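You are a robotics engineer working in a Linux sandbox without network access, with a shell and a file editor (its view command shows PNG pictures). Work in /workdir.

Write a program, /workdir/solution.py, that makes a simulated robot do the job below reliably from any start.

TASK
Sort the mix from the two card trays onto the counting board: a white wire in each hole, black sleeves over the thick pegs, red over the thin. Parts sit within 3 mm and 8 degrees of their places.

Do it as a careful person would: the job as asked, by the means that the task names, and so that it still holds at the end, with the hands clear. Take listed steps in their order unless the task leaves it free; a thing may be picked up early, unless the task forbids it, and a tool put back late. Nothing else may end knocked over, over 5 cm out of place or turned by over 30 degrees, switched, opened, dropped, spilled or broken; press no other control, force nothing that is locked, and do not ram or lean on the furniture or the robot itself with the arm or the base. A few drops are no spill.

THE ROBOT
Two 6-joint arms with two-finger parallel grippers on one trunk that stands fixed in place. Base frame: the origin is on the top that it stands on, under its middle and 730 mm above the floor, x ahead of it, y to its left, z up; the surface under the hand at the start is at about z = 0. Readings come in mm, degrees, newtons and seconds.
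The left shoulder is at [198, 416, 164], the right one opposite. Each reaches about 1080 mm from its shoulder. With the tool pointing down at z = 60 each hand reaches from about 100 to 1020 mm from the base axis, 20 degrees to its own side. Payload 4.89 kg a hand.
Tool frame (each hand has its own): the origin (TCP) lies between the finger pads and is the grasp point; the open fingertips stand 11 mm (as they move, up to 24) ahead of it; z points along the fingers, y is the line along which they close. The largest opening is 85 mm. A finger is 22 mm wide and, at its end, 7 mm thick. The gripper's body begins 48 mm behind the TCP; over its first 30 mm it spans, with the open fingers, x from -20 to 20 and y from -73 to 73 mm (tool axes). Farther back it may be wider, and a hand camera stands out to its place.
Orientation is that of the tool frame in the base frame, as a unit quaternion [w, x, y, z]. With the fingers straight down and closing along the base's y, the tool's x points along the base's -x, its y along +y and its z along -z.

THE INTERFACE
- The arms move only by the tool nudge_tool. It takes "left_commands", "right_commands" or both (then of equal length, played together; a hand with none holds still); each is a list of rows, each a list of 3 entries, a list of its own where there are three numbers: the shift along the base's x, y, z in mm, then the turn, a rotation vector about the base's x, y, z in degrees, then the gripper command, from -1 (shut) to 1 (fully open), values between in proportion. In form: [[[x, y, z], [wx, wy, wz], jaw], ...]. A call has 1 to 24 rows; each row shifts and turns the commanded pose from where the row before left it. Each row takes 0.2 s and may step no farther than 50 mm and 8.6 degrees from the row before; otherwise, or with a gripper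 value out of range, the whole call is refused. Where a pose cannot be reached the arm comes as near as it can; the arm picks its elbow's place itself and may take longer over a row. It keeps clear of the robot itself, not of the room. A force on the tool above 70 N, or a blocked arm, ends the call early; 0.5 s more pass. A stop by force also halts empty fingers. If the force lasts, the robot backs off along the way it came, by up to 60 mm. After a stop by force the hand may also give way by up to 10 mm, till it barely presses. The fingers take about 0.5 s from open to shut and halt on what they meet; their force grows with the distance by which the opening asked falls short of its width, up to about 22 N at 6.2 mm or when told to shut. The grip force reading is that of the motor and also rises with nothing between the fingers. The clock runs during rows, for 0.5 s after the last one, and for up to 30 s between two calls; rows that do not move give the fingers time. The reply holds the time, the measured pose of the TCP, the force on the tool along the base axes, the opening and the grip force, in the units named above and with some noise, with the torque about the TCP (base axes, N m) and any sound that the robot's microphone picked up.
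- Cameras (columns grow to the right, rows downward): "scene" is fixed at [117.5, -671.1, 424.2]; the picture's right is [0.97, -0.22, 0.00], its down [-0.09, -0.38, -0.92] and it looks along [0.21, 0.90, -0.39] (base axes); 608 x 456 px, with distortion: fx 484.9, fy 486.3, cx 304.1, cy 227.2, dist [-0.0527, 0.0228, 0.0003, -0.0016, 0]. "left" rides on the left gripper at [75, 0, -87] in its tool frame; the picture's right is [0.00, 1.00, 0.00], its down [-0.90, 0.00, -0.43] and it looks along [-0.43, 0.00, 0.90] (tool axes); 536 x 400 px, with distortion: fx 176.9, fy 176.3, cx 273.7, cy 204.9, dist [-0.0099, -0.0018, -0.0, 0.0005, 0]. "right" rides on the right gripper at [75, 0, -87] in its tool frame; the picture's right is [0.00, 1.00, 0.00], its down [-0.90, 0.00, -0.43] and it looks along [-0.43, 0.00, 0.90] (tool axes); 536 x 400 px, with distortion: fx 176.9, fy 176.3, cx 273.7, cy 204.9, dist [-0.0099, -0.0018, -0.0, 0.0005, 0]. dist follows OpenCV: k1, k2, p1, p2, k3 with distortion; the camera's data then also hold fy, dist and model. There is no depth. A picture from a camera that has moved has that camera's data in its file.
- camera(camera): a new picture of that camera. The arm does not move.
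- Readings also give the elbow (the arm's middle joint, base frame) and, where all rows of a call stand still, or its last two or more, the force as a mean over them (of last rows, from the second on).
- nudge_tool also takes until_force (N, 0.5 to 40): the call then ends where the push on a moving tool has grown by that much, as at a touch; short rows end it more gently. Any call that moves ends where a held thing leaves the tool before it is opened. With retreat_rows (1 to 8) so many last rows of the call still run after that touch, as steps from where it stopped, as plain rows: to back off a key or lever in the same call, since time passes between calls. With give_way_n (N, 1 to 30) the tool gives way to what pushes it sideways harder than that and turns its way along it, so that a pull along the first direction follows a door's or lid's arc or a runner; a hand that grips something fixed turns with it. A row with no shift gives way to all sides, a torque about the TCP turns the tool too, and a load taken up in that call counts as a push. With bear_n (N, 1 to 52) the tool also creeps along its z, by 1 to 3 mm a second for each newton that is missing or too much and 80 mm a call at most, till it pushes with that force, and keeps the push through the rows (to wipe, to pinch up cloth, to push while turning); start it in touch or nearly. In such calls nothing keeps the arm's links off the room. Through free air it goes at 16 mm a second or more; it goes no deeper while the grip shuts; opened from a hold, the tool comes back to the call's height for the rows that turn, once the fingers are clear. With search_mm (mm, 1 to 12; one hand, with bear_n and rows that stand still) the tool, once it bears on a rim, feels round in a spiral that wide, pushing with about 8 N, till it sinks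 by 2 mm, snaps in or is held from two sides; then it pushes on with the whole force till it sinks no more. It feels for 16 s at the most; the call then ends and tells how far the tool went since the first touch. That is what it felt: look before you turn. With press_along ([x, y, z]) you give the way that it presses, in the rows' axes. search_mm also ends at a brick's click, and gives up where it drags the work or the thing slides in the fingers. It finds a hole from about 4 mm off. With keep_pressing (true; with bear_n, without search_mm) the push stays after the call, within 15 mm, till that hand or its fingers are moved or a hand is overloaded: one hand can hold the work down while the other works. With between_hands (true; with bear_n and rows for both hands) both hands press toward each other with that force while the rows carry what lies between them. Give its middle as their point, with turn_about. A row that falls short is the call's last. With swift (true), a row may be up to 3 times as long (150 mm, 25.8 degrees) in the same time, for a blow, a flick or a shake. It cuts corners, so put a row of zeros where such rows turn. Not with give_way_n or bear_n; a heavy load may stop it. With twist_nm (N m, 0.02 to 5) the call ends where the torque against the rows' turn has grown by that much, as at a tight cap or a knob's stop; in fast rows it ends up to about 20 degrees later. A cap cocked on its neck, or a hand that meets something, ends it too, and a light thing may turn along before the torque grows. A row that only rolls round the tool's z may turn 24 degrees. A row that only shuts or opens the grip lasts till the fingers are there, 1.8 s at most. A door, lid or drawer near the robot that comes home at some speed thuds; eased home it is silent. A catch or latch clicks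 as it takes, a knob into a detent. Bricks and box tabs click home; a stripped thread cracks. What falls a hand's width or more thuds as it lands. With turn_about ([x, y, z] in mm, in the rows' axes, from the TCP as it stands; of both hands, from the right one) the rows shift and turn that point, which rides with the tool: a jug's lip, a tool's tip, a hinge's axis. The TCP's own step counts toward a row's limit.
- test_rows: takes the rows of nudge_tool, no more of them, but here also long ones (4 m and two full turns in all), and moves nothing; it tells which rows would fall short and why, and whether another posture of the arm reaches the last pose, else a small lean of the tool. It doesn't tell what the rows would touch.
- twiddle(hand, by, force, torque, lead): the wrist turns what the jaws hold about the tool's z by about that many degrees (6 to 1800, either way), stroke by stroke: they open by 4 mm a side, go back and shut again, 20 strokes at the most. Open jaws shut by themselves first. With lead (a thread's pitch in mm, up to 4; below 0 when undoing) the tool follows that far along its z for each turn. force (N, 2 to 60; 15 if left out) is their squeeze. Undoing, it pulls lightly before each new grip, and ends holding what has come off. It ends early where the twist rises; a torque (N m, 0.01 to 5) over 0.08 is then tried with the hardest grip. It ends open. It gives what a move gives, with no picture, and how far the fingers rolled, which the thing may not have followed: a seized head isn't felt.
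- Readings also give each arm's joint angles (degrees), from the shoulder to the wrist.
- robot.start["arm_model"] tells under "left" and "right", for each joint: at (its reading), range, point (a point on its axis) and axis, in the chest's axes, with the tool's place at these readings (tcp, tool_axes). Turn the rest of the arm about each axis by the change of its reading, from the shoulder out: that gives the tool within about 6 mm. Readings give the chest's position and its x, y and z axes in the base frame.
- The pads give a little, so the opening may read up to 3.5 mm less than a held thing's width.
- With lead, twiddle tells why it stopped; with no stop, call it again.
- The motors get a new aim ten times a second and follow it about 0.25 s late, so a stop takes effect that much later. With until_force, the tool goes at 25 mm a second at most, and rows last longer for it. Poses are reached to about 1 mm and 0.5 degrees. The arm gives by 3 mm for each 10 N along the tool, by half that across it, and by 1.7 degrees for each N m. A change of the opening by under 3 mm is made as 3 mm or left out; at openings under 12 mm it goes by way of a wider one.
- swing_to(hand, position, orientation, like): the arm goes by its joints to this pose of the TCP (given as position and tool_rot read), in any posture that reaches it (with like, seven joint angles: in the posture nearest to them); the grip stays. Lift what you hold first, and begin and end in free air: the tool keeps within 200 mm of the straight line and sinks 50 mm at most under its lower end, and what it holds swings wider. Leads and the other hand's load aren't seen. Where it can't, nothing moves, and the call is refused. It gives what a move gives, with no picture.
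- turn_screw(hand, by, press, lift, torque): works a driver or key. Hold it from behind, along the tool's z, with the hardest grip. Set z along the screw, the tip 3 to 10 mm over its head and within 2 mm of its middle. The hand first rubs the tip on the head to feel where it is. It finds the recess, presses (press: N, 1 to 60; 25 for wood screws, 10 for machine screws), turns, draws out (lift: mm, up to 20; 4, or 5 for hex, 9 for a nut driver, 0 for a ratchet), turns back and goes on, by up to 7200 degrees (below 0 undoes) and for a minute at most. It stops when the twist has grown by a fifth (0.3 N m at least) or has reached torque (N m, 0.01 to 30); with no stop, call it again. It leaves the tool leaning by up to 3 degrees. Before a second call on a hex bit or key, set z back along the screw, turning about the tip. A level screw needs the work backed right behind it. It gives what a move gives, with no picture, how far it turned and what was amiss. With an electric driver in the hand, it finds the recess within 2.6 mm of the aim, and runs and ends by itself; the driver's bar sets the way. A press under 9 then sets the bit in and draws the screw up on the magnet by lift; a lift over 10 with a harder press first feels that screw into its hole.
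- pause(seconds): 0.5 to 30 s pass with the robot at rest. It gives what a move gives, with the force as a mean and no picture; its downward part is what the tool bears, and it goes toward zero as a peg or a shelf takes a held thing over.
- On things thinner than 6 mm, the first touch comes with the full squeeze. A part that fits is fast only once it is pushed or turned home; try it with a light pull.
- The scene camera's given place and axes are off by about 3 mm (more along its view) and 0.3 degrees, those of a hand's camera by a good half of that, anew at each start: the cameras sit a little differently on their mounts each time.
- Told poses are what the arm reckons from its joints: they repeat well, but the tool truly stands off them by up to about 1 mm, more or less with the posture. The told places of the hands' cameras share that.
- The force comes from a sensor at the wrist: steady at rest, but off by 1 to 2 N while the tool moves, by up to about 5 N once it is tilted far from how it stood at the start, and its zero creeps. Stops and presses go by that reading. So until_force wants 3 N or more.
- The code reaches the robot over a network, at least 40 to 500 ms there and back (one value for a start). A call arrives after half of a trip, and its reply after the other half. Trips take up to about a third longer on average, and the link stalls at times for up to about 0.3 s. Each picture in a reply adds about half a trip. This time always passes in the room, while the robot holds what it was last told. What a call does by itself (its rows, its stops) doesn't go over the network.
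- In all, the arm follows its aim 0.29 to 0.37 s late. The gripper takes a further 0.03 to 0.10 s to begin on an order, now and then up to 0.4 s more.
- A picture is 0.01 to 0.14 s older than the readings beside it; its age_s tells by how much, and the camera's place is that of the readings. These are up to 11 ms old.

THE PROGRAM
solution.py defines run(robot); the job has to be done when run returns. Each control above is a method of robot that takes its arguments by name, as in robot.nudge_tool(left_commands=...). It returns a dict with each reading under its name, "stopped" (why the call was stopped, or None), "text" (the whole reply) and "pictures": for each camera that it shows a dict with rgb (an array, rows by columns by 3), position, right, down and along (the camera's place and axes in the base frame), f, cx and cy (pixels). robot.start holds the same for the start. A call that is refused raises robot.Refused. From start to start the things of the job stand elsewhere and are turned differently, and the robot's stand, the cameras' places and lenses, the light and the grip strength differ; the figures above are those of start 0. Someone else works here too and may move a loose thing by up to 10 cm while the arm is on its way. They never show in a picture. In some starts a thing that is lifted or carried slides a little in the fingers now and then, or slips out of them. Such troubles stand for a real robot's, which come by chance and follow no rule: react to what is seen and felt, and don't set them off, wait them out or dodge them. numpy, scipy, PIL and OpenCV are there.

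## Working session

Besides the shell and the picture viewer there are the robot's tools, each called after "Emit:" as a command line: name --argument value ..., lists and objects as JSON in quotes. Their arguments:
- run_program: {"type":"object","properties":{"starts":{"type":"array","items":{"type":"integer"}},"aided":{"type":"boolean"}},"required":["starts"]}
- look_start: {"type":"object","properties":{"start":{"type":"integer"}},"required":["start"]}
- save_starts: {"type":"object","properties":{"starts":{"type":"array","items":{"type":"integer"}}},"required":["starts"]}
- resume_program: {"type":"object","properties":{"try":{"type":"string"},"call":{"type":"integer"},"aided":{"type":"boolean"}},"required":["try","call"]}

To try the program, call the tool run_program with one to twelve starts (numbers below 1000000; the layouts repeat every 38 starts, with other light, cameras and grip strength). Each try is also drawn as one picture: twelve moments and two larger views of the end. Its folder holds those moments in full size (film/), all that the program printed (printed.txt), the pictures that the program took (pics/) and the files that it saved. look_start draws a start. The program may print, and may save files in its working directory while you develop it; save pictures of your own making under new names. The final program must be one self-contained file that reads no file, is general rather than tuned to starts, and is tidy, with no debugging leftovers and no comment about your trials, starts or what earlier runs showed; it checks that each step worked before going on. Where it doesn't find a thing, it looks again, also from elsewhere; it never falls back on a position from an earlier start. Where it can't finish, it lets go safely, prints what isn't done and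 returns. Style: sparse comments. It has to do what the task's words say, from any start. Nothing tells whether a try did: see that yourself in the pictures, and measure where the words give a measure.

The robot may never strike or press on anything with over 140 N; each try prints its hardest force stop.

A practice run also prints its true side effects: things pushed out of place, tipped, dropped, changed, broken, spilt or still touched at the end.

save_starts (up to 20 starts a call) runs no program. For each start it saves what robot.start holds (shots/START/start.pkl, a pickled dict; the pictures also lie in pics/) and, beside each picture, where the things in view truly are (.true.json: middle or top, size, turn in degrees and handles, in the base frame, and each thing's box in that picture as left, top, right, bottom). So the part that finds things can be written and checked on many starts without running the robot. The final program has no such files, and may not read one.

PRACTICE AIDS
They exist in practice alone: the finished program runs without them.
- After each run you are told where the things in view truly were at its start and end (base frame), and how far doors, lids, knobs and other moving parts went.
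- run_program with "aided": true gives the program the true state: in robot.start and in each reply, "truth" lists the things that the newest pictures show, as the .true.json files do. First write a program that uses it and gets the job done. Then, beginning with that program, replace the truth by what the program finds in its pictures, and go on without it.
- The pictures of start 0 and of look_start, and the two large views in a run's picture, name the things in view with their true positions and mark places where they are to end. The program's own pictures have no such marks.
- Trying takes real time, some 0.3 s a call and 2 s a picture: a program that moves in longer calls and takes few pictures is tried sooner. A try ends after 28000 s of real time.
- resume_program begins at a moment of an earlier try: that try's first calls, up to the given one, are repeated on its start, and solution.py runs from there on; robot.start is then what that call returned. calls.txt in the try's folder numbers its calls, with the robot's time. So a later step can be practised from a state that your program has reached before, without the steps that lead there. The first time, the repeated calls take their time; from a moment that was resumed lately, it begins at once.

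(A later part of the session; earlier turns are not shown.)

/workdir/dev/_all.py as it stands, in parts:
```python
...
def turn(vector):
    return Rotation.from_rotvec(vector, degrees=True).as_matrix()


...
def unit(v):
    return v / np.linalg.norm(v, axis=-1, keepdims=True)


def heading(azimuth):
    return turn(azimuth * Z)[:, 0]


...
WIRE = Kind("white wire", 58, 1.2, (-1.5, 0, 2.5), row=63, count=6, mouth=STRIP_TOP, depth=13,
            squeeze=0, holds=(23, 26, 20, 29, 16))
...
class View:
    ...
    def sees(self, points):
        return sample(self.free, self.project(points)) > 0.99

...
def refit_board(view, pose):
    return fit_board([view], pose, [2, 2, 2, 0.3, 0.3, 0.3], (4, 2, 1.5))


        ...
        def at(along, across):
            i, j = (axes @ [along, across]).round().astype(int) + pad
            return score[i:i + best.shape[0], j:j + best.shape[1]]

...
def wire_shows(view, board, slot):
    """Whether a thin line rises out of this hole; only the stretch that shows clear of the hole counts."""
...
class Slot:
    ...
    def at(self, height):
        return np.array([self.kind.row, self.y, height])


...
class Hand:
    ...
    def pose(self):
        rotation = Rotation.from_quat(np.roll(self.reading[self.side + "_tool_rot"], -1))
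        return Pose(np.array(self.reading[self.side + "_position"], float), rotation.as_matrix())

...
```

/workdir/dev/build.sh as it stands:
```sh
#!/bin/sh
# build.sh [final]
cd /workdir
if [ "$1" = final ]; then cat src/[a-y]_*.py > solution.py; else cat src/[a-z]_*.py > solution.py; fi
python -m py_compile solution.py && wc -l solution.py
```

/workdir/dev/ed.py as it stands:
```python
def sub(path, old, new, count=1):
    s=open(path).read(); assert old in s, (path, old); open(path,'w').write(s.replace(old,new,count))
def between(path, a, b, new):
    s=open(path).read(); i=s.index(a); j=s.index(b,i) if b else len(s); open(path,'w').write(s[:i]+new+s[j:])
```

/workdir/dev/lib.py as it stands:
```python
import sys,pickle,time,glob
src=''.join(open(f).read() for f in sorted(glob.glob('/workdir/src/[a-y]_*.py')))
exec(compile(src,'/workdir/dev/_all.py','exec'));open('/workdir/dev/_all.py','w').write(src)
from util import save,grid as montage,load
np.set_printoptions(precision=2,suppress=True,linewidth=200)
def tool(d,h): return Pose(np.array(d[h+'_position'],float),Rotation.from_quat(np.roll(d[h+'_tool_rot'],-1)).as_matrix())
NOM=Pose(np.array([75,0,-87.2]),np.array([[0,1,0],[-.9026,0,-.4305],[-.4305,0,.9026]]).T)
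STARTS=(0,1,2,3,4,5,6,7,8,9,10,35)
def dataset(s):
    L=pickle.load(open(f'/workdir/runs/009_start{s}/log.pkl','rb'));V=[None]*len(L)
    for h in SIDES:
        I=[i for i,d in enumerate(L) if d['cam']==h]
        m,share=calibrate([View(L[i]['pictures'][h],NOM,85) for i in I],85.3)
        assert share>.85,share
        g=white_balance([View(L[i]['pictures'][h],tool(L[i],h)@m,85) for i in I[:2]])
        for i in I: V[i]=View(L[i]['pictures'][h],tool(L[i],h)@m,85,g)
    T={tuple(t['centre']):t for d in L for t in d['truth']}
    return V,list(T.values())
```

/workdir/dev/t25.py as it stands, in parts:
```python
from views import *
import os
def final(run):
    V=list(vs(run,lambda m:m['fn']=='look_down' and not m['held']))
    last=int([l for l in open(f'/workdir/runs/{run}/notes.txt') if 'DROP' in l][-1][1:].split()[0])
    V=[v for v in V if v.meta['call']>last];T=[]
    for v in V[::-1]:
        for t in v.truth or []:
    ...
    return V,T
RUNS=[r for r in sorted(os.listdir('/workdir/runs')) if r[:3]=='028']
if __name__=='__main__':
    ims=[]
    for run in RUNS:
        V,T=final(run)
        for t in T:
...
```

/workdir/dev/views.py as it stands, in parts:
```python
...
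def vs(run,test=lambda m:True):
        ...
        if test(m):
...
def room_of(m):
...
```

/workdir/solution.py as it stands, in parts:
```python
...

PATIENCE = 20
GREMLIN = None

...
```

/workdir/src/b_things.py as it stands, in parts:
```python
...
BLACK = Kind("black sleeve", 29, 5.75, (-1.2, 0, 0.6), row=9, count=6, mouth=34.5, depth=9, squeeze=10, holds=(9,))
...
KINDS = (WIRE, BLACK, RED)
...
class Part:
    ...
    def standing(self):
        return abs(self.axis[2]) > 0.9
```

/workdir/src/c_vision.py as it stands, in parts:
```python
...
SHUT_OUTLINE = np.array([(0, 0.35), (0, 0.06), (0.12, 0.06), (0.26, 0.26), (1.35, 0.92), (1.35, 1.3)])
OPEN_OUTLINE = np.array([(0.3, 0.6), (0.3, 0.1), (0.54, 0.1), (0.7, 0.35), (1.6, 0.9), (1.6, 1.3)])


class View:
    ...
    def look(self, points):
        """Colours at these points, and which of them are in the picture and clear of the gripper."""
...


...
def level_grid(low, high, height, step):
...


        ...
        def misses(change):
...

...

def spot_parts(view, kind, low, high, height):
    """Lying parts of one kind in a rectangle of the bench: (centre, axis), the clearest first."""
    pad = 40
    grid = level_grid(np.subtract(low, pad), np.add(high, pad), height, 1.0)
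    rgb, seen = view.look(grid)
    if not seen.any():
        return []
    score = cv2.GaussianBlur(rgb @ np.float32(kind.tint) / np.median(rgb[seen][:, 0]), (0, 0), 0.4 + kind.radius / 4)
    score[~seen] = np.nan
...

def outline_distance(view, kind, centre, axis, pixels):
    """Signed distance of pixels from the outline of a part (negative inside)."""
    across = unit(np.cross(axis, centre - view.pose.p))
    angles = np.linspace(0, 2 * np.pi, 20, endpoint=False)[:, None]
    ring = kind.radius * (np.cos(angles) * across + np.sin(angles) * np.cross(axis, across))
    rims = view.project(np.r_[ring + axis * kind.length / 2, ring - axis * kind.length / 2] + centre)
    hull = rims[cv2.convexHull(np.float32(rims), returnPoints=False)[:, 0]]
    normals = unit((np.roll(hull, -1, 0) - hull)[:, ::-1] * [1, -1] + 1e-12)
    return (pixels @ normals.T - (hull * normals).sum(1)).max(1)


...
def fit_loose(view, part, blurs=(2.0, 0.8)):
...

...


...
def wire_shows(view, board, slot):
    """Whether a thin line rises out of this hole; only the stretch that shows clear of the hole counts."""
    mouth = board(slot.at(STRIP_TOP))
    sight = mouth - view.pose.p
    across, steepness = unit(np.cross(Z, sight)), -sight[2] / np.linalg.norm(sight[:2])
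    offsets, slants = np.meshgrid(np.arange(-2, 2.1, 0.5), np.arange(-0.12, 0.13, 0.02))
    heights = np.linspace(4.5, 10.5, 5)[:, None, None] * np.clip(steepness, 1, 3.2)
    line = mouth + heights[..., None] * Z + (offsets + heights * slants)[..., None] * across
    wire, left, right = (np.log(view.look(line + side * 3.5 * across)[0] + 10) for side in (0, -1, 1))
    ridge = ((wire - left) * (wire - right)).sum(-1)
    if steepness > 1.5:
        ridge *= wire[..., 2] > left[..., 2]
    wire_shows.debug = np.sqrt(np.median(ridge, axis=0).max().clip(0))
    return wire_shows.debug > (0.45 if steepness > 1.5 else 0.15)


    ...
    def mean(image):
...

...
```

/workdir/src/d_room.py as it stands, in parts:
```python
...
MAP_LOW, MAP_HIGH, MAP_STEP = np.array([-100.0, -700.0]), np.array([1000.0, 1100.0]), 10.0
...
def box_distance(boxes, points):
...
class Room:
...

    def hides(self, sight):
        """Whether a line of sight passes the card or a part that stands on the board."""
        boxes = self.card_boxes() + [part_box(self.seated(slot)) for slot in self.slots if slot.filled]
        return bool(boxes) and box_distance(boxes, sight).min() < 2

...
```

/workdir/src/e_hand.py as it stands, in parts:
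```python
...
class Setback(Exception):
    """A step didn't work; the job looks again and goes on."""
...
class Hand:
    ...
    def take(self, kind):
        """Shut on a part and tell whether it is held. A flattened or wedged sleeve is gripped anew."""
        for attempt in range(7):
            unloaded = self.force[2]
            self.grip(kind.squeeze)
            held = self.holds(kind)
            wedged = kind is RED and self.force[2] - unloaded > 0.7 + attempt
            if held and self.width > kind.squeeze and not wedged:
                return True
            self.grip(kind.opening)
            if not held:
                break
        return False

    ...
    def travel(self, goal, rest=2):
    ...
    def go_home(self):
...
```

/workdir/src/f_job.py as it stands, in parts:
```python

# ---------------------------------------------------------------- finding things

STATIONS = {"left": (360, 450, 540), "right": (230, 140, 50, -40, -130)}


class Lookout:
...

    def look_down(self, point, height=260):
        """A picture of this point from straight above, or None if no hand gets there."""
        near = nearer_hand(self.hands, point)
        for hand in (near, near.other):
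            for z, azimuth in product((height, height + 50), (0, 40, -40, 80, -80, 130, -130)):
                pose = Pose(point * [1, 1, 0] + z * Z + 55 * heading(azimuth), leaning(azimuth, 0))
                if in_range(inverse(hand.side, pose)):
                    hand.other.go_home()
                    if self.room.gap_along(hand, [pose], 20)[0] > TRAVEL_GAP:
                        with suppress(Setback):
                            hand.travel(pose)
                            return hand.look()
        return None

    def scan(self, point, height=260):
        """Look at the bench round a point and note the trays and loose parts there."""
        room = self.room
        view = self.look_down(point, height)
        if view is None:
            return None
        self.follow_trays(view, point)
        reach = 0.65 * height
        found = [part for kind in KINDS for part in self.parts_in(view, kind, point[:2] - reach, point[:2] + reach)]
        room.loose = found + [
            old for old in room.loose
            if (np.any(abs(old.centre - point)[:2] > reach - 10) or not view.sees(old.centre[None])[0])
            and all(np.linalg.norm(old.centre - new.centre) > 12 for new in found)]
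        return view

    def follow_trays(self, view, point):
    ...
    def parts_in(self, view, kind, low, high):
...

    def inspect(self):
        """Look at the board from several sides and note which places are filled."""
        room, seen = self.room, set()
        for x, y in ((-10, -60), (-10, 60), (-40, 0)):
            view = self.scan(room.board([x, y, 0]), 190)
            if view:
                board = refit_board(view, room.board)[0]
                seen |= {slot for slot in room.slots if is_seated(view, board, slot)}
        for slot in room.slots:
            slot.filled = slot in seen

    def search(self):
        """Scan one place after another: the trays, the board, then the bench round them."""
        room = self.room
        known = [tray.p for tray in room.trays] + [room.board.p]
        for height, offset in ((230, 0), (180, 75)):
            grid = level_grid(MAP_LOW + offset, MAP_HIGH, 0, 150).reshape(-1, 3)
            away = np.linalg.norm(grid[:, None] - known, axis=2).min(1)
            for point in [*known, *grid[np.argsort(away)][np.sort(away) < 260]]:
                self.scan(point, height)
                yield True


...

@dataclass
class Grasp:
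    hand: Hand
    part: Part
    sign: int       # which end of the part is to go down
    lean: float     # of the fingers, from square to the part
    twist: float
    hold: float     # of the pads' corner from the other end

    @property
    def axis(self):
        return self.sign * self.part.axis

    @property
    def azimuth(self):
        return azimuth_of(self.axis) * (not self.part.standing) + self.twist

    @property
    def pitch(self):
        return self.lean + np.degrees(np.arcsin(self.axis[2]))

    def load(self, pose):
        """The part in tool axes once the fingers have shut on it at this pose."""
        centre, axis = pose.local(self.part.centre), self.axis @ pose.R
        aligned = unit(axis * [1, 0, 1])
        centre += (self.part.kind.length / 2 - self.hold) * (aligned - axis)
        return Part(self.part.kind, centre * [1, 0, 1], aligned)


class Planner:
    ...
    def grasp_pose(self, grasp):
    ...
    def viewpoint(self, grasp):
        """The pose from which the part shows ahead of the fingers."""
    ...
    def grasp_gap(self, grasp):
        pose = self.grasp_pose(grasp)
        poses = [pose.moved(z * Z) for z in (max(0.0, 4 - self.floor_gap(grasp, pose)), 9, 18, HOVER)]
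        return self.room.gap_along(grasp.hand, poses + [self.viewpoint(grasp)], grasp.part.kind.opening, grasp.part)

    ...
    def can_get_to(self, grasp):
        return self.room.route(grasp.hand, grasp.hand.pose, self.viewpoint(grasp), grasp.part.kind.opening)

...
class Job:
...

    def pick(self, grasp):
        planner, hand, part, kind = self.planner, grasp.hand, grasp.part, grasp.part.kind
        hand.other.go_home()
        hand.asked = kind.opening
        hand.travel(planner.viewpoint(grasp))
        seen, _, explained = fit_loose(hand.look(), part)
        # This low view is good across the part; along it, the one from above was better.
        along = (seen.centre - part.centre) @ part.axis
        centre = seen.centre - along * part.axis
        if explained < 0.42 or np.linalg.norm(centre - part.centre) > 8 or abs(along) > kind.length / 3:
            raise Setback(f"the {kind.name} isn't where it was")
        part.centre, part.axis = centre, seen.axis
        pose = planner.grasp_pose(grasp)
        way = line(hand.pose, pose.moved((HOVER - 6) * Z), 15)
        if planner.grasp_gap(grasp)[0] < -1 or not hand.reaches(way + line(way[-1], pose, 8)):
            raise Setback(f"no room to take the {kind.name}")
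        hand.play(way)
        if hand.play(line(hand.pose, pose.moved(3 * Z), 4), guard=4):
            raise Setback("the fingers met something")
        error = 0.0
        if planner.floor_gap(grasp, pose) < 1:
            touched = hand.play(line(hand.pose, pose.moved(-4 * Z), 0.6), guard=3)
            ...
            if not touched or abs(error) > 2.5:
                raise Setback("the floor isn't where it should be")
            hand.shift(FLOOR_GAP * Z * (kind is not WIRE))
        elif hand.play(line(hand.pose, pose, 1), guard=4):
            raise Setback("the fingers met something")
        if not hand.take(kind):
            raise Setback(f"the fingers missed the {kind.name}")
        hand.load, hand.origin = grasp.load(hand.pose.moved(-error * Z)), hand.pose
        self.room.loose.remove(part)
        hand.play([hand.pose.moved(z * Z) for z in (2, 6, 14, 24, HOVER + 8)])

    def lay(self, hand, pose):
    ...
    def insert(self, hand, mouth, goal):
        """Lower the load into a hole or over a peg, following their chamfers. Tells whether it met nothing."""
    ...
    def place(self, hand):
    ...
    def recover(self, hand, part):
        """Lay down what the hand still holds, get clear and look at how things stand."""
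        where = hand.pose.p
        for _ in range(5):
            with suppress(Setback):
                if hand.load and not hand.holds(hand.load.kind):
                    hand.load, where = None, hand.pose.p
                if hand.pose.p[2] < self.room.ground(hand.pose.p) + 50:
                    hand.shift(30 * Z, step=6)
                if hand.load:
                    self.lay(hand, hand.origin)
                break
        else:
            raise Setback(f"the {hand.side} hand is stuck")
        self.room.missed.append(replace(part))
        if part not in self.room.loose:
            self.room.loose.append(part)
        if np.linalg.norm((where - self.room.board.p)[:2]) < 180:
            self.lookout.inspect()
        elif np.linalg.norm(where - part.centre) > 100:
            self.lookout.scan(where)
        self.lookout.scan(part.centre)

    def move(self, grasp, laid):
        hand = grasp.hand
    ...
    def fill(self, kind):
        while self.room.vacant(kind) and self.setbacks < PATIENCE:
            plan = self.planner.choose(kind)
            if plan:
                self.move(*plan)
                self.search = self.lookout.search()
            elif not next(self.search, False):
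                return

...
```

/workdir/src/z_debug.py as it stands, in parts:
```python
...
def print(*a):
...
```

```bash
cd /workdir/dev; cat > t28.py <<'E'
from views import *
import os
runs=[r for r in sorted(os.listdir('/workdir/runs')) if r[:3] in sys.argv[1].split(',')]
R=[]
for run in runs:
    for v in vs(run,lambda m:m['fn']=='place' and not m['held'] or m['fn']=='look_down' and abs(m['tool'][0][2]-190)<3):
        m=v.meta;room=room_of(m);b=refit_board(v,room.board)[0]
        for s in room.slots[:6]:
            if not v.sees(b([s.at(34),s.at(50)])).all(): continue
            wire_shows(v,b,s);sight=b(s.at(34))-v.pose.p
            R.append((s.filled,-sight[2]/np.linalg.norm(sight[:2]),wire_shows.debug,m['fn']=='place' and m['slot']==(WIRE.name,s.y),np.linalg.norm(sight)))
R=np.array(R);pickle.dump(R,open('ws.pkl','wb'))
for lo,hi in zip([0,.7,1,1.25,1.5,1.75,2,2.5,3.5],[.7,1,1.25,1.5,1.75,2,2.5,3.5,99]):
    S=R[(R[:,1]>=lo)&(R[:,1]<hi)]
    print(lo,hi,'own',int(S[:,3].sum()),np.sort(S[S[:,3]>0,2])[:4],'pos',int(S[:,0].sum()),np.sort(S[S[:,0]>0,2])[:4],'neg',int((S[:,0]==0).sum()),np.sort(S[S[:,0]==0,2])[::-1][:6])
E
python3 t28.py 027,029
```

```text
0 0.7 own 0 [] pos 507 [0.   0.06 0.09 0.1 ] neg 59 [1.13 0.77 0.08 0.07 0.06 0.06]
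0.7 1 own 0 [] pos 591 [0.1  0.12 0.14 0.16] neg 66 [1.3  1.28 1.21 1.12 1.   0.47]
1 1.25 own 1 [0.53] pos 382 [0.2  0.24 0.26 0.26] neg 52 [0.11 0.11 0.1  0.09 0.09 0.09]
1.25 1.5 own 8 [0.19 0.24 0.27 0.3 ] pos 242 [0.19 0.21 0.24 0.25] neg 89 [0.15 0.13 0.12 0.11 0.11 0.11]
1.5 1.75 own 132 [0.25 0.3  0.38 0.39] pos 337 [0.25 0.3  0.34 0.37] neg 60 [0.08 0.08 0.07 0.06 0.06 0.05]
1.75 2 own 3 [0.51 0.72 0.8 ] pos 185 [0.28 0.51 0.52 0.62] neg 9 [0.07 0.04 0.04 0.04 0.02 0.02]
2 2.5 own 0 [] pos 145 [0.57 0.66 0.67 0.68] neg 9 [0.11 0.05 0.04 0.04 0.03 0.01]
2.5 3.5 own 0 [] pos 80 [0.19 0.58 0.73 0.75] neg 18 [0.36 0.3  0.28 0.27 0.26 0.25]
3.5 99 own 0 [] pos 0 [] neg 0 []
```

```bash
cd /workdir; cp -r src dev/src_029; cat > dev/e1.py <<'E'
import sys; sys.path.insert(0,'../dev')
from ed import *
between('c_vision.py','def spot_parts(','def outline_distance(','''def shifted(image, azimuth, along, across=0):
    """The image without its border, read at an offset along and across a direction."""
    i, j = (turn(azimuth * Z)[:2, :2] @ [along, across]).round().astype(int) + BORDER
    return image[i:i + image.shape[0] - 2 * BORDER, j:j + image.shape[1] - 2 * BORDER]


def best_lines(grid, rate, step, least):
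    """Centres and axes at which rate(azimuth) peaks, the clearest first."""
    scores = np.array([rate(azimuth) for azimuth in range(0, 180, step)])
    best, found = scores.max(0), []
    while best.max() > least and len(found) < 20:
        i, j = np.unravel_index(best.argmax(), best.shape)
        found.append((grid[i + BORDER, j + BORDER], heading(step * scores[:, i, j].argmax())))
        cv2.circle(best, (int(j), int(i)), 14, 0, -1)
    return found


def spot_parts(view, kind, low, high, height):
    """Lying parts of one kind in a rectangle of the bench, by their colour."""
    grid = level_grid(low - BORDER, high + BORDER, height, 1.0)
    rgb, seen = view.look(grid)
    if not seen.any():
        return []
    score = cv2.GaussianBlur(rgb @ np.float32(kind.tint) / np.median(rgb[seen][:, 0]), (0, 0), 0.4 + kind.radius / 4)
    score[~seen] = np.nan
    half, flank = kind.length / 2, 1.25 * kind.radius + 3.5
    stations = np.linspace(-1, 1, 5) * (half - 4)

    def rate(azimuth):
        inside = np.sort([shifted(score, azimuth, s) for s in stations], axis=0)
        around = [sum(shifted(score, azimuth, s, side * flank) for s in stations[::2]) / 3 for side in (-1, 1)]
        around += [shifted(score, azimuth, side * (half + flank - 1)) for side in (-1, 1)]
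        return np.nan_to_num(inside[:2].mean(0) - np.max(around, axis=0) + 0 * inside[-1])

    return best_lines(grid, rate, 4 if kind is WIRE else 12, 0.12)


def spot_faint_wires(view, low, high):
    """Wires on the white bench, by the fine lines of shade that they draw there; these show only from close by."""
    grid = level_grid(low - BORDER, high + BORDER, WIRE.radius, 1.0)
    rgb, seen = view.look(grid)
    light = np.log(cv2.GaussianBlur(rgb, (0, 0), 0.7) + 10)
    ground = ndimage.median_filter(light, (11, 11, 1))
    bare = seen & (np.ptp(ground, axis=2) < 0.16) & (ground[..., 1] > np.percentile(ground[..., 1], 90) - 0.9)
    fine = ((light - ground) @ np.float32([[0, -2], [1, 0], [0, 2]])).clip(-0.04, 0.04)
    fine *= cv2.erode(np.float32(bare), np.ones((13, 13)))[..., None]

    def rate(azimuth):
        stroke = np.histogramdd(np.outer(np.linspace(-7, 7, 50), heading(azimuth)[:2]), 15, [(-7.5, 7.5)] * 2)[0]
        lines = np.sqrt(cv2.blur((cv2.filter2D(fine, -1, stroke / 50) ** 2).sum(2), (3, 3)).clip(0))
        inside = np.sort([shifted(lines, azimuth, s) for s in (-21, -7, 7, 21)], axis=0)
        return (inside[:3].mean(0) + inside[0]) / 2 - np.maximum(*(shifted(lines, azimuth, s) for s in (-39, 39)))

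    return best_lines(grid, rate, 3, 0.016)


''')
sub('c_vision.py','''(1.6, 0.9), (1.6, 1.3)])
''','''(1.6, 0.9), (1.6, 1.3)])
BORDER = 40
''')
sub('c_vision.py','wire_shows.debug > (0.45 if steepness > 1.5 else 0.15)','wire_shows.debug > np.interp(steepness, (1.8, 2.5), (0.16, 0.45))')
sub('b_things.py','''        return abs(self.axis[2]) > 0.9
''','''        return abs(self.axis[2]) > 0.9

    @property
    def faint(self):
        """Whether this is a wire on the white bench."""
        return self.kind is WIRE and self.centre[2] < 2
''')
sub('e_hand.py','''A flattened or wedged sleeve is gripped anew."""''','''A slack, flattened or wedged sleeve is gripped anew."""''')
sub('e_hand.py','''            if not held:
                break
''','''            if not held and (attempt > 1 or kind is not BLACK):
                break
''')
sub('f_job.py','''(230, 140, 50, -40, -130)}
''','''(230, 140, 50, -40, -130)}
OVERVIEW, CLOSE_UP = 260, 100
''')
sub('f_job.py','def look_down(self, point, height=260):','def look_down(self, point, height):')
sub('f_job.py','def scan(self, point, height=260):','def scan(self, point, height=OVERVIEW):')
sub('f_job.py','''        self.follow_trays(view, point)
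        reach = 0.65 * height
        found = [part for kind in KINDS for part in self.parts_in(view, kind, point[:2] - reach, point[:2] + reach)]
''','''        reach = 0.65 * height
        corners = point[:2] - reach, point[:2] + reach
        if height > CLOSE_UP:
            self.follow_trays(view, point)
        found = [part for kind in KINDS for part in self.parts_in(view, kind, *corners)]
        if height == CLOSE_UP:
            found += self.wires_on_bench(view, *corners)[:1]
''')
sub('f_job.py','''    def inspect(self):
''','''    def wires_on_bench(self, view, low, high):
        room = self.room
        wires = [Part(WIRE, *spot) for spot in spot_faint_wires(view, low, high)]
        return [wire for wire in wires if room.ground(wire.centre) == 0 and room.misses(wire) < 2
                and not room.hides(np.linspace(wire.centre, view.pose.p, 60), 12)]

    def inspect(self):
''')
sub('f_job.py','''        """Scan one place after another: the trays, the board, then the bench round them."""''','''        """Scan one place after another: the trays, the board and the bench round them, then the bench from close by."""''')
between('f_job.py','        for height, offset in ((230, 0), (180, 75)):','\n\n# ------','''        for height, step, first in ((230, 200, known), (180, 150, known), (CLOSE_UP, 110, [])):
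            grid = level_grid(MAP_LOW, MAP_HIGH, 0, step).reshape(-1, 3)
            away = np.linalg.norm(grid[:, None] - known, axis=2).min(1)
            for point in [*first, *grid[np.argsort(away)][np.sort(away) < 280]]:
                self.scan(point, height)
                yield True
''')
sub('d_room.py','def hides(self, sight):','def hides(self, sight, margin=2):')
sub('d_room.py','box_distance(boxes, sight).min() < 2','box_distance(boxes, sight).min() < margin')
sub('f_job.py','''    @property
    def pitch(self):''','''    @property
    def opening(self):
        return self.part.kind.opening + 8 * self.part.faint

    @property
    def pitch(self):''')
sub('f_job.py','poses + [self.viewpoint(grasp)], grasp.part.kind.opening, grasp.part)','poses + [self.viewpoint(grasp)], grasp.opening, grasp.part)')
sub('f_job.py','self.viewpoint(grasp), grasp.part.kind.opening)','self.viewpoint(grasp), grasp.opening)')
between('f_job.py','    def pick(self, grasp):','        pose = planner.grasp_pose(grasp)\n        way','''    def confirm(self, view, part):
        """Correct a part's place. The low view is good across the part; along it, the one from above was better."""
        seen, _, explained = fit_loose(view, part)
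        along = (seen.centre - part.centre) @ part.axis
        centre = seen.centre - along * part.axis
        if explained < 0.42 or np.linalg.norm(centre - part.centre) > 8 or abs(along) > part.kind.length / 3:
            raise Setback(f"the {part.kind.name} isn't where it was")
        part.centre, part.axis = centre, seen.axis

    def pick(self, grasp):
        planner, hand, part, kind = self.planner, grasp.hand, grasp.part, grasp.part.kind
        hand.other.go_home()
        hand.asked = grasp.opening
        hand.travel(planner.viewpoint(grasp))
        if not part.faint:
            self.confirm(hand.look(), part)
''')
sub('f_job.py','''        self.room.loose.remove(part)
''','''        self.room.loose.remove(part)
        self.search = self.lookout.search()
''')
sub('f_job.py','''                self.move(*plan)
                self.search = self.lookout.search()
''','''                self.move(*plan)
''')
sub('f_job.py','''        self.lookout.scan(part.centre)

''','''        self.lookout.scan(part.centre, CLOSE_UP if part.faint else OVERVIEW)

''')
E
cd src; python3 ../dev/e1.py; cd ../dev; cat > t29.py <<'E'
from t25 import *
import importlib.util
old={};exec(''.join(open(f).read() for f in sorted(glob.glob('/workdir/dev/src_029/[a-c]_*.py'))).replace('@dataclass','@dataclass'),globals().copy() if 0 else old.__class__(__name__='__main__') ) if 0 else None
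P={};F=[]
for run in RUNS:
    V,T=final(run)
    W=[(np.array(t['centre'],float),heading(t['yaw'])) for t in T if t['name'][0]=='w']
    for c,a in W:
        if c[2]<2.5: P[tuple(c[:2])]=[]
    for v in V:
        if v.pose.p[2]>200: continue
        room=room_of(v.meta);pt=v.tool.p-55*unit(-v.tool.R[:,0]*[1,1,0]);lo=Lookout(room,None)
        for p in lo.wires_on_bench(v,pt[:2]-65,pt[:2]+65)[:1]:
            m=[c for c,a in W if abs((p.centre-c)@p.axis)<30 and abs((p.centre-c)@np.cross(Z,p.axis))<6]
            if m and tuple(m[0][:2]) in P: d=p.centre-m[0];P[tuple(m[0][:2])].append((round(d@p.axis),round(d@np.cross(Z,p.axis),1)))
            elif not m: F.append((run[-2:],v.meta['call']))
        for k in KINDS:
            for p in lo.parts_in(v,k,pt[:2]-65,pt[:2]+65):
                d=min([np.linalg.norm(p.centre-t['centre']) for t in T if t['name'][0]==k.name[0]]+[99])
                if d>4: print('odd',run,v.meta['call'],k.name,p.centre,round(d))
for k,x in P.items(): print(np.array(k),np.array(x).tolist())
print(F)
E
python3 t29.py
```

```text
odd 028_start9000 196 red sleeve [405.73   1.24  11.5 ] 8
odd 028_start9004 206 red sleeve [455.41  31.53  11.5 ] 8
odd 028_start9004 211 white wire [421.52 148.09  34.12] 6
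odd 028_start9005 185 red sleeve [287.34 -54.09  18.81] 13
[487. 338.] [[-3.0, 1.8], [5.0, -0.6], [-8.0, -1.1]]
[466. 410.] []
[353. 389.] [[2.0, -1.8]]
[350.  39.] []
[489. 168.] [[2.0, 0.2], [6.0, -2.0]]
[529.  93.] [[-1.0, -2.1]]
[477. 322.] [[-10.0, 0.9]]
[414. 363.] [[1.0, -0.6]]
[446.  31.] [[-8.0, -3.6], [-2.0, -1.9]]
[428. 165.] [[-3.0, -0.2]]
[445. 177.] []
[470. 335.] [[-12.0, 2.4], [-1.0, -0.2]]
[464.  26.] []
[436.   8.] []
[477. 363.] [[-1.0, 0.3]]
[484. 324.] [[-6.0, 1.8]]
[463. -15.] []
[520. 120.] [[-7.0, -3.0], [-6.0, -0.5], [1.0, -1.9], [-1.0, -0.6]]
[442.   2.] [[0.0, 2.5]]
[('01', 202), ('04', 197), ('05', 200), ('05', 212)]
```

```bash
cd /workdir/dev; python3 t26.py "[dict(E=13)]"; cat > t30.py <<'E'
from t25 import *
import lib
DD=[final(r) for r in RUNS]
bl=lib.best_lines
for reach,least in ((65,.016),(70,.016),(65,.012),(65,.014),(75,.014)):
  lib.best_lines=lambda g,r,s,l:bl(g,r,s,least)
  P={};F=[]
  for V,T in DD:
    W=[(np.array(t['centre'],float),heading(t['yaw'])) for t in T if t['name'][0]=='w']
    for c,a in W:
        if c[2]<2.5: P[tuple(c[:2])]=0
    for v in V:
        if v.pose.p[2]>200: continue
        room=room_of(v.meta);pt=v.tool.p-55*unit(-v.tool.R[:,0]*[1,1,0]);lo=Lookout(room,None)
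        for p in lo.wires_on_bench(v,pt[:2]-reach,pt[:2]+reach)[:2]:
            m=[c for c,a in W if abs((p.centre-c)@p.axis)<30 and abs((p.centre-c)@np.cross(Z,p.axis))<6]
            if m and tuple(m[0][:2]) in P: P[tuple(m[0][:2])]+=1
            elif not m: F.append(1)
  print(reach,least,list(P.values()),len(F))
E
python3 t30.py
```

```text
{'E': 13} 118 0.57
[[  0.  12.  16.  17.  17.  19.  19.  21.  21.  29.  30.  32.  34.  34.  34.  39.  40.  41.  44.]
 [  0.  -4.  10. -10.   2.  -5.  -1.   2.   3.  -3.  -6.  -1.   1.   6.  -3.  -0.   1.  -1.  -1.]
 [  0.  -4.  -1.   1.  -2.  -1.  -0.  -0.   0.  -0.   2.  -2.  -1.  -2.   2.   3.  -3.   0.  -1.]]
false [25.6, 20.6, 20.6, 20.5, 19.1, 18.2, 18.1, 17.6, 17.1, 16.6, 16.2, 15.7, 15.7, 15.6, 15.1, 14.5]
[('06', 214), ('05', 200), ('04', 197), ('05', 197), ('01', 199), ('05', 200)]
65 0.016 [3, 1, 1, 0, 2, 1, 1, 1, 2, 1, 1, 2, 0, 0, 1, 1, 1, 4, 2] 8
70 0.016 [3, 1, 1, 0, 2, 1, 1, 1, 2, 1, 1, 2, 0, 1, 2, 1, 1, 4, 2] 11
65 0.012 [3, 1, 1, 0, 2, 2, 1, 1, 2, 1, 1, 2, 0, 2, 1, 2, 1, 5, 2] 24
65 0.014 [3, 1, 1, 0, 2, 1, 1, 1, 2, 1, 1, 2, 0, 0, 1, 2, 1, 5, 2] 14
75 0.014 [3, 1, 1, 0, 2, 1, 1, 3, 3, 1, 1, 2, 0, 1, 3, 4, 2, 5, 2] 15
```

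```bash
cd /workdir; sed -i 's/self.wires_on_bench(view, \*corners)\[:1\]/self.wires_on_bench(view, *corners)/' src/f_job.py; dev/build.sh; sed -i 's/^GREMLIN = None/GREMLIN = dict(w=2,b=1,r=1)/; s/^PATIENCE = 20/PATIENCE = 40/' solution.py; tail -14 solution.py | head -4
```

```text
1793 solution.py


PATIENCE = 40
GREMLIN = dict(w=2,b=1,r=1)
```

Emit:
run_program --starts '[9100,9101,9102,9103,9104,9105]' --aided true

```text
start 9100: the program ran to its end; ended at 3682 s after 1457 calls; force stops 0; side effects: none; picture: runs/030_start9100/film.png
truly, at the start (base frame, mm): white wire offcut middle [329.0, 607.0, 13.0], turned 167.0 degrees; black rubber sleeve middle [392.0, 592.0, 10.0], turned -174.0 degrees; red plastic sleeve middle [378.0, 530.0, 8.0], turned -174.0 degrees; white wire offcut middle [310.0, 546.0, 13.0], turned -16.0 degrees; black rubber sleeve middle [359.0, 465.0, 10.0], turned -174.0 degrees; black rubber sleeve middle [257.0, 595.0, 10.0], turned -174.0 degrees; white wire offcut middle [297.0, 481.0, 13.0], turned 166.0 degrees; red plastic sleeve middle [236.0, 520.0, 8.0], turned -174.0 degrees; red plastic sleeve middle [269.0, -62.0, 8.0], turned 22.0 degrees; white wire offcut middle [335.0, -62.0, 13.0], turned 23.0 degrees; black rubber sleeve middle [403.0, -80.0, 10.0], turned 22.0 degrees; black rubber sleeve middle [272.0, -130.0, 10.0], turned 22.0 degrees; white wire offcut middle [341.0, -128.0, 13.0], turned -177.0 degrees; red plastic sleeve middle [408.0, -158.0, 8.0], turned 23.0 degrees; white wire offcut middle [342.0, -190.0, 13.0], turned 5.0 degrees; black rubber sleeve middle [278.0, -198.0, 10.0], turned 22.0 degrees
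truly, at the end (base frame, mm): 
100 something slipped in the right hand.
119 something slipped in the right hand.
319 the fingers met something.
750 something slipped in the right hand.
1083 something slipped in the right hand.
1453 Not done: 1 x white wire, 1 x black sleeve not in place.
1453 real 2329 cpu 630

start 9101: the program ran to its end; ended at 2526 s after 1034 calls; force stops 0; side effects: none; picture: runs/030_start9101/film.png
truly, at the start (base frame, mm): white wire offcut middle [300.0, 561.0, 13.0], turned -174.0 degrees; black rubber sleeve middle [365.0, 568.0, 10.0], turned -155.0 degrees; red plastic sleeve middle [371.0, 504.0, 8.0], turned -156.0 degrees; white wire offcut middle [301.0, 497.0, 13.0], turned 3.0 degrees; black rubber sleeve middle [374.0, 436.0, 10.0], turned -155.0 degrees; black rubber sleeve middle [235.0, 527.0, 10.0], turned -155.0 degrees; white wire offcut middle [310.0, 432.0, 13.0], turned -175.0 degrees; red plastic sleeve middle [240.0, 449.0, 8.0], turned -155.0 degrees; white wire offcut middle [228.0, -63.0, 13.0], turned 36.0 degrees; black rubber sleeve middle [297.0, -65.0, 10.0], turned 35.0 degrees; black rubber sleeve middle [181.0, -143.0, 10.0], turned 35.0 degrees; white wire offcut middle [248.0, -126.0, 13.0], turned -165.0 degrees; red plastic sleeve middle [320.0, -140.0, 8.0], turned 35.0 degrees; white wire offcut middle [263.0, -186.0, 13.0], turned 18.0 degrees; black rubber sleeve middle [201.0, -208.0, 10.0], turned 35.0 degrees; leaflet middle [621.0, 237.0, 133.0], turned -87.0 degrees
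truly, at the end (base frame, mm): 
39 the white wire isn't in the fingers as it was.
60 something slipped in the right hand.
301 the fingers missed the white wire.
320 the fingers missed the white wire.
460 something slipped in the left hand.
586 the fingers met something.
642 something slipped in the left hand.
1029 Not done: 2 x white wire not in place.
1029 real 1614 cpu 376

start 9102: the program ran to its end; ended at 3342 s after 1287 calls; force stops 0; side effects: none; picture: runs/030_start9102/film.png
truly, at the start (base frame, mm): white wire offcut middle [289.0, 599.0, 13.0], turned 177.0 degrees; black rubber sleeve middle [354.0, 596.0, 10.0], turned -164.0 degrees; red plastic sleeve middle [351.0, 532.0, 8.0], turned -164.0 degrees; white wire offcut middle [281.0, 536.0, 13.0], turned -5.0 degrees; black rubber sleeve middle [343.0, 465.0, 10.0], turned -164.0 degrees; black rubber sleeve middle [219.0, 574.0, 10.0], turned -164.0 degrees; white wire offcut middle [280.0, 469.0, 13.0], turned 177.0 degrees; red plastic sleeve middle [213.0, 497.0, 8.0], turned -164.0 degrees; red plastic sleeve middle [247.0, -6.0, 8.0], turned 16.0 degrees; white wire offcut middle [313.0, -14.0, 13.0], turned 16.0 degrees; black rubber sleeve middle [378.0, -39.0, 10.0], turned 16.0 degrees; black rubber sleeve middle [243.0, -74.0, 10.0], turned 16.0 degrees; white wire offcut middle [311.0, -80.0, 13.0], turned 176.0 degrees; red plastic sleeve middle [375.0, -117.0, 8.0], turned 16.0 degrees; white wire offcut middle [305.0, -142.0, 13.0], turned -1.0 degrees; black rubber sleeve middle [240.0, -142.0, 10.0], turned 16.0 degrees
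truly, at the end (base frame, mm): 
40 the white wire isn't in the fingers as it was.
131 something slipped in the right hand.
171 the fingers missed the white wire.
184 the fingers missed the white wire.
196 the fingers missed the white wire.
209 the fingers missed the white wire.
221 the fingers missed the white wire.
796 something slipped in the left hand.
952 something slipped in the right hand.
1282 Not done: 1 x white wire, 1 x red sleeve not in place.
1282 real 2226 cpu 634

start 9103: the program ran to its end; ended at 2565 s after 1047 calls; force stops 0; side effects: none; picture: runs/030_start9103/film.png
truly, at the start (base frame, mm): white wire offcut middle [305.0, 613.0, 13.0], turned 174.0 degrees; black rubber sleeve middle [370.0, 606.0, 10.0], turned -167.0 degrees; red plastic sleeve middle [363.0, 543.0, 8.0], turned -167.0 degrees; white wire offcut middle [293.0, 550.0, 13.0], turned -9.0 degrees; black rubber sleeve middle [351.0, 476.0, 10.0], turned -167.0 degrees; black rubber sleeve middle [235.0, 593.0, 10.0], turned -167.0 degrees; white wire offcut middle [288.0, 485.0, 13.0], turned 173.0 degrees; red plastic sleeve middle [223.0, 516.0, 8.0], turned -167.0 degrees; red plastic sleeve middle [168.0, -74.0, 8.0], turned 55.0 degrees; white wire offcut middle [224.0, -38.0, 13.0], turned 55.0 degrees; black rubber sleeve middle [290.0, -17.0, 10.0], turned 55.0 degrees; black rubber sleeve middle [207.0, -129.0, 10.0], turned 55.0 degrees; white wire offcut middle [264.0, -90.0, 13.0], turned -145.0 degrees; red plastic sleeve middle [337.0, -80.0, 8.0], turned 55.0 degrees; white wire offcut middle [298.0, -142.0, 13.0], turned 38.0 degrees; black rubber sleeve middle [248.0, -184.0, 10.0], turned 55.0 degrees
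truly, at the end (base frame, mm): white wire offcut middle [418.0, 538.0, 1.0], turned 124.0 degrees; black rubber sleeve middle [383.0, 263.0, 29.0], turned -81.0 degrees; red plastic sleeve middle [333.0, 263.0, 26.0], turned -87.0 degrees; white wire offcut middle [437.0, 305.0, 43.0], turned -85.0 degrees; black rubber sleeve middle [383.0, 221.0, 29.0], turned 40.0 degrees; black rubber sleeve middle [383.0, 305.0, 29.0], turned 96.0 degrees; white wire offcut middle [437.0, 263.0, 43.0], turned -90.0 degrees; red plastic sleeve middle [333.0, 221.0, 26.0], turned -96.0 degrees; red plastic sleeve middle [333.0, 137.0, 26.0], turned -4.0 degrees; white wire offcut middle [362.0, 56.0, 4.0], turned 0.0 degrees; black rubber sleeve middle [383.0, 179.0, 29.0], turned 76.0 degrees; black rubber sleeve middle [383.0, 95.0, 29.0], turned 70.0 degrees; white wire offcut middle [437.0, 95.0, 43.0], turned 124.0 degrees; red plastic sleeve middle [333.0, 179.0, 26.0], turned 72.0 degrees; white wire offcut middle [437.0, 137.0, 43.0], turned 75.0 degrees; black rubber sleeve middle [383.0, 137.0, 29.0], turned 71.0 degrees
37 something slipped in the right hand.
101 the white wire isn't in the fingers as it was.
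449 the black sleeve isn't in the fingers as it was.
575 the fingers missed the black sleeve.
699 something slipped in the right hand.
1041 Not done: 2 x white wire not in place.
1041 real 1622 cpu 380

start 9104: the program ran to its end; ended at 4018 s after 1610 calls; force stops 0; side effects: none; picture: runs/030_start9104/film.png
truly, at the start (base frame, mm): white wire offcut middle [350.0, 601.0, 13.0], turned -161.0 degrees; black rubber sleeve middle [412.0, 622.0, 10.0], turned -143.0 degrees; red plastic sleeve middle [432.0, 561.0, 8.0], turned -143.0 degrees; white wire offcut middle [366.0, 539.0, 13.0], turned 16.0 degrees; black rubber sleeve middle [450.0, 495.0, 10.0], turned -143.0 degrees; black rubber sleeve middle [295.0, 553.0, 10.0], turned -143.0 degrees; white wire offcut middle [389.0, 477.0, 13.0], turned -162.0 degrees; red plastic sleeve middle [316.0, 478.0, 8.0], turned -142.0 degrees; red plastic sleeve middle [281.0, -54.0, 8.0], turned 8.0 degrees; white wire offcut middle [345.0, -71.0, 13.0], turned 8.0 degrees; black rubber sleeve middle [405.0, -105.0, 10.0], turned 8.0 degrees; black rubber sleeve middle [267.0, -121.0, 10.0], turned 8.0 degrees; white wire offcut middle [334.0, -136.0, 13.0], turned 168.0 degrees; red plastic sleeve middle [392.0, -182.0, 8.0], turned 8.0 degrees; white wire offcut middle [320.0, -196.0, 13.0], turned -9.0 degrees; black rubber sleeve middle [255.0, -188.0, 10.0], turned 8.0 degrees
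truly, at the end (base frame, mm): white wire offcut middle [437.0, 263.0, 43.0], turned -95.0 degrees; black rubber sleeve middle [383.0, 263.0, 29.0], turned -116.0 degrees; red plastic sleeve middle [381.0, 407.0, 4.0], turned 122.0 degrees; white wire offcut middle [436.0, 304.0, 43.0], turned -85.0 degrees; black rubber sleeve middle [383.0, 305.0, 29.0], turned -72.0 degrees; black rubber sleeve middle [383.0, 221.0, 29.0], turned 14.0 degrees; white wire offcut middle [499.0, 299.0, 1.0], turned -45.0 degrees; red plastic sleeve middle [333.0, 221.0, 26.0], turned 34.0 degrees; red plastic sleeve middle [333.0, 179.0, 26.0], turned 81.0 degrees; white wire offcut middle [437.0, 136.0, 43.0], turned 76.0 degrees; black rubber sleeve middle [383.0, 137.0, 29.0], turned -88.0 degrees; black rubber sleeve middle [383.0, 95.0, 29.0], turned 127.0 degrees; white wire offcut middle [437.0, 179.0, 43.0], turned 8.0 degrees; red plastic sleeve middle [333.0, 137.0, 26.0], turned 67.0 degrees; white wire offcut middle [437.0, 96.0, 43.0], turned 71.0 degrees; black rubber sleeve middle [383.0, 179.0, 29.0], turned 75.0 degrees
56 something slipped in the right hand.
91 something slipped in the left hand.
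389 the fingers missed the white wire.
408 something slipped in the left hand.
421 the fingers missed the white wire.
439 the fingers missed the white wire.
740 the fingers missed the black sleeve.
764 the fingers missed the black sleeve.
788 the fingers missed the black sleeve.
824 something slipped in the right hand.
851 the fingers missed the black sleeve.
875 the fingers missed the black sleeve.
900 the fingers missed the black sleeve.
924 the fingers missed the black sleeve.
1078 the fingers missed the black sleeve.
1103 the fingers missed the black sleeve.
1128 the fingers missed the black sleeve.
1224 something slipped in the left hand.
1391 no room to take the red sleeve.
1408 the fingers met something.
1606 Not done: 1 x white wire, 1 x red sleeve not in place.
1606 real 2486 cpu 637

start 9105: the program ran to its end; ended at 3691 s after 1485 calls; force stops 0; side effects: none; picture: runs/030_start9105/film.png
truly, at the start (base frame, mm): white wire offcut middle [328.0, 556.0, 13.0], turned -158.0 degrees; black rubber sleeve middle [388.0, 581.0, 10.0], turned -139.0 degrees; red plastic sleeve middle [412.0, 521.0, 8.0], turned -139.0 degrees; white wire offcut middle [347.0, 495.0, 13.0], turned 19.0 degrees; black rubber sleeve middle [433.0, 457.0, 10.0], turned -139.0 degrees; black rubber sleeve middle [275.0, 505.0, 10.0], turned -139.0 degrees; white wire offcut middle [373.0, 435.0, 13.0], turned -159.0 degrees; red plastic sleeve middle [301.0, 431.0, 8.0], turned -139.0 degrees; red plastic sleeve middle [275.0, -18.0, 8.0], turned -7.0 degrees; white wire offcut middle [333.0, -50.0, 13.0], turned -7.0 degrees; black rubber sleeve middle [383.0, -98.0, 10.0], turned -7.0 degrees; black rubber sleeve middle [245.0, -78.0,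 10.0], turned -7.0 degrees; white wire offcut middle [306.0, -110.0, 13.0], turned 153.0 degrees; red plastic sleeve middle [350.0, -169.0, 8.0], turned -7.0 degrees; white wire offcut middle [276.0, -165.0, 13.0], turned -24.0 degrees; black rubber sleeve middle [216.0, -140.0, 10.0], turned -7.0 degrees
truly, at the end (base frame, mm): white wire offcut middle [437.0, 137.0, 43.0], turned 10.0 degrees; black rubber sleeve middle [475.0, 502.0, 15.0], turned -149.0 degrees; red plastic sleeve middle [333.0, 221.0, 26.0], turned 37.0 degrees; white wire offcut middle [437.0, 221.0, 43.0], turned 20.0 degrees; black rubber sleeve middle [383.0, 263.0, 29.0], turned -108.0 degrees; black rubber sleeve middle [383.0, 304.0, 29.0], turned -74.0 degrees; white wire offcut middle [437.0, 263.0, 43.0], turned -56.0 degrees; red plastic sleeve middle [333.0, 263.0, 26.0], turned 85.0 degrees; red plastic sleeve middle [333.0, 179.0, 26.0], turned 72.0 degrees; white wire offcut middle [406.0, 114.0, 15.0], turned -146.0 degrees; black rubber sleeve middle [383.0, 179.0, 29.0], turned 73.0 degrees; black rubber sleeve middle [383.0, 137.0, 29.0], turned 75.0 degrees; white wire offcut middle [437.0, 179.0, 43.0], turned 4.0 degrees; red plastic sleeve middle [333.0, 137.0, 26.0], turned 72.0 degrees; white wire offcut middle [437.0, 95.0, 43.0], turned 115.0 degrees; black rubber sleeve middle [383.0, 95.0, 29.0], turned 78.0 degrees
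53 something slipped in the right hand.
74 something slipped in the right hand.
134 no room to take the white wire.
161 the white wire isn't where it was.
181 the fingers missed the white wire.
199 the fingers missed the white wire.
218 the fingers missed the white wire.
236 the fingers missed the white wire.
256 the fingers missed the white wire.
709 something slipped in the left hand.
1114 something slipped in the left hand.
1340 the floor isn't where it should be.
1481 Not done: 1 x white wire, 1 x black sleeve not in place.
1481 real 2285 cpu 604
```

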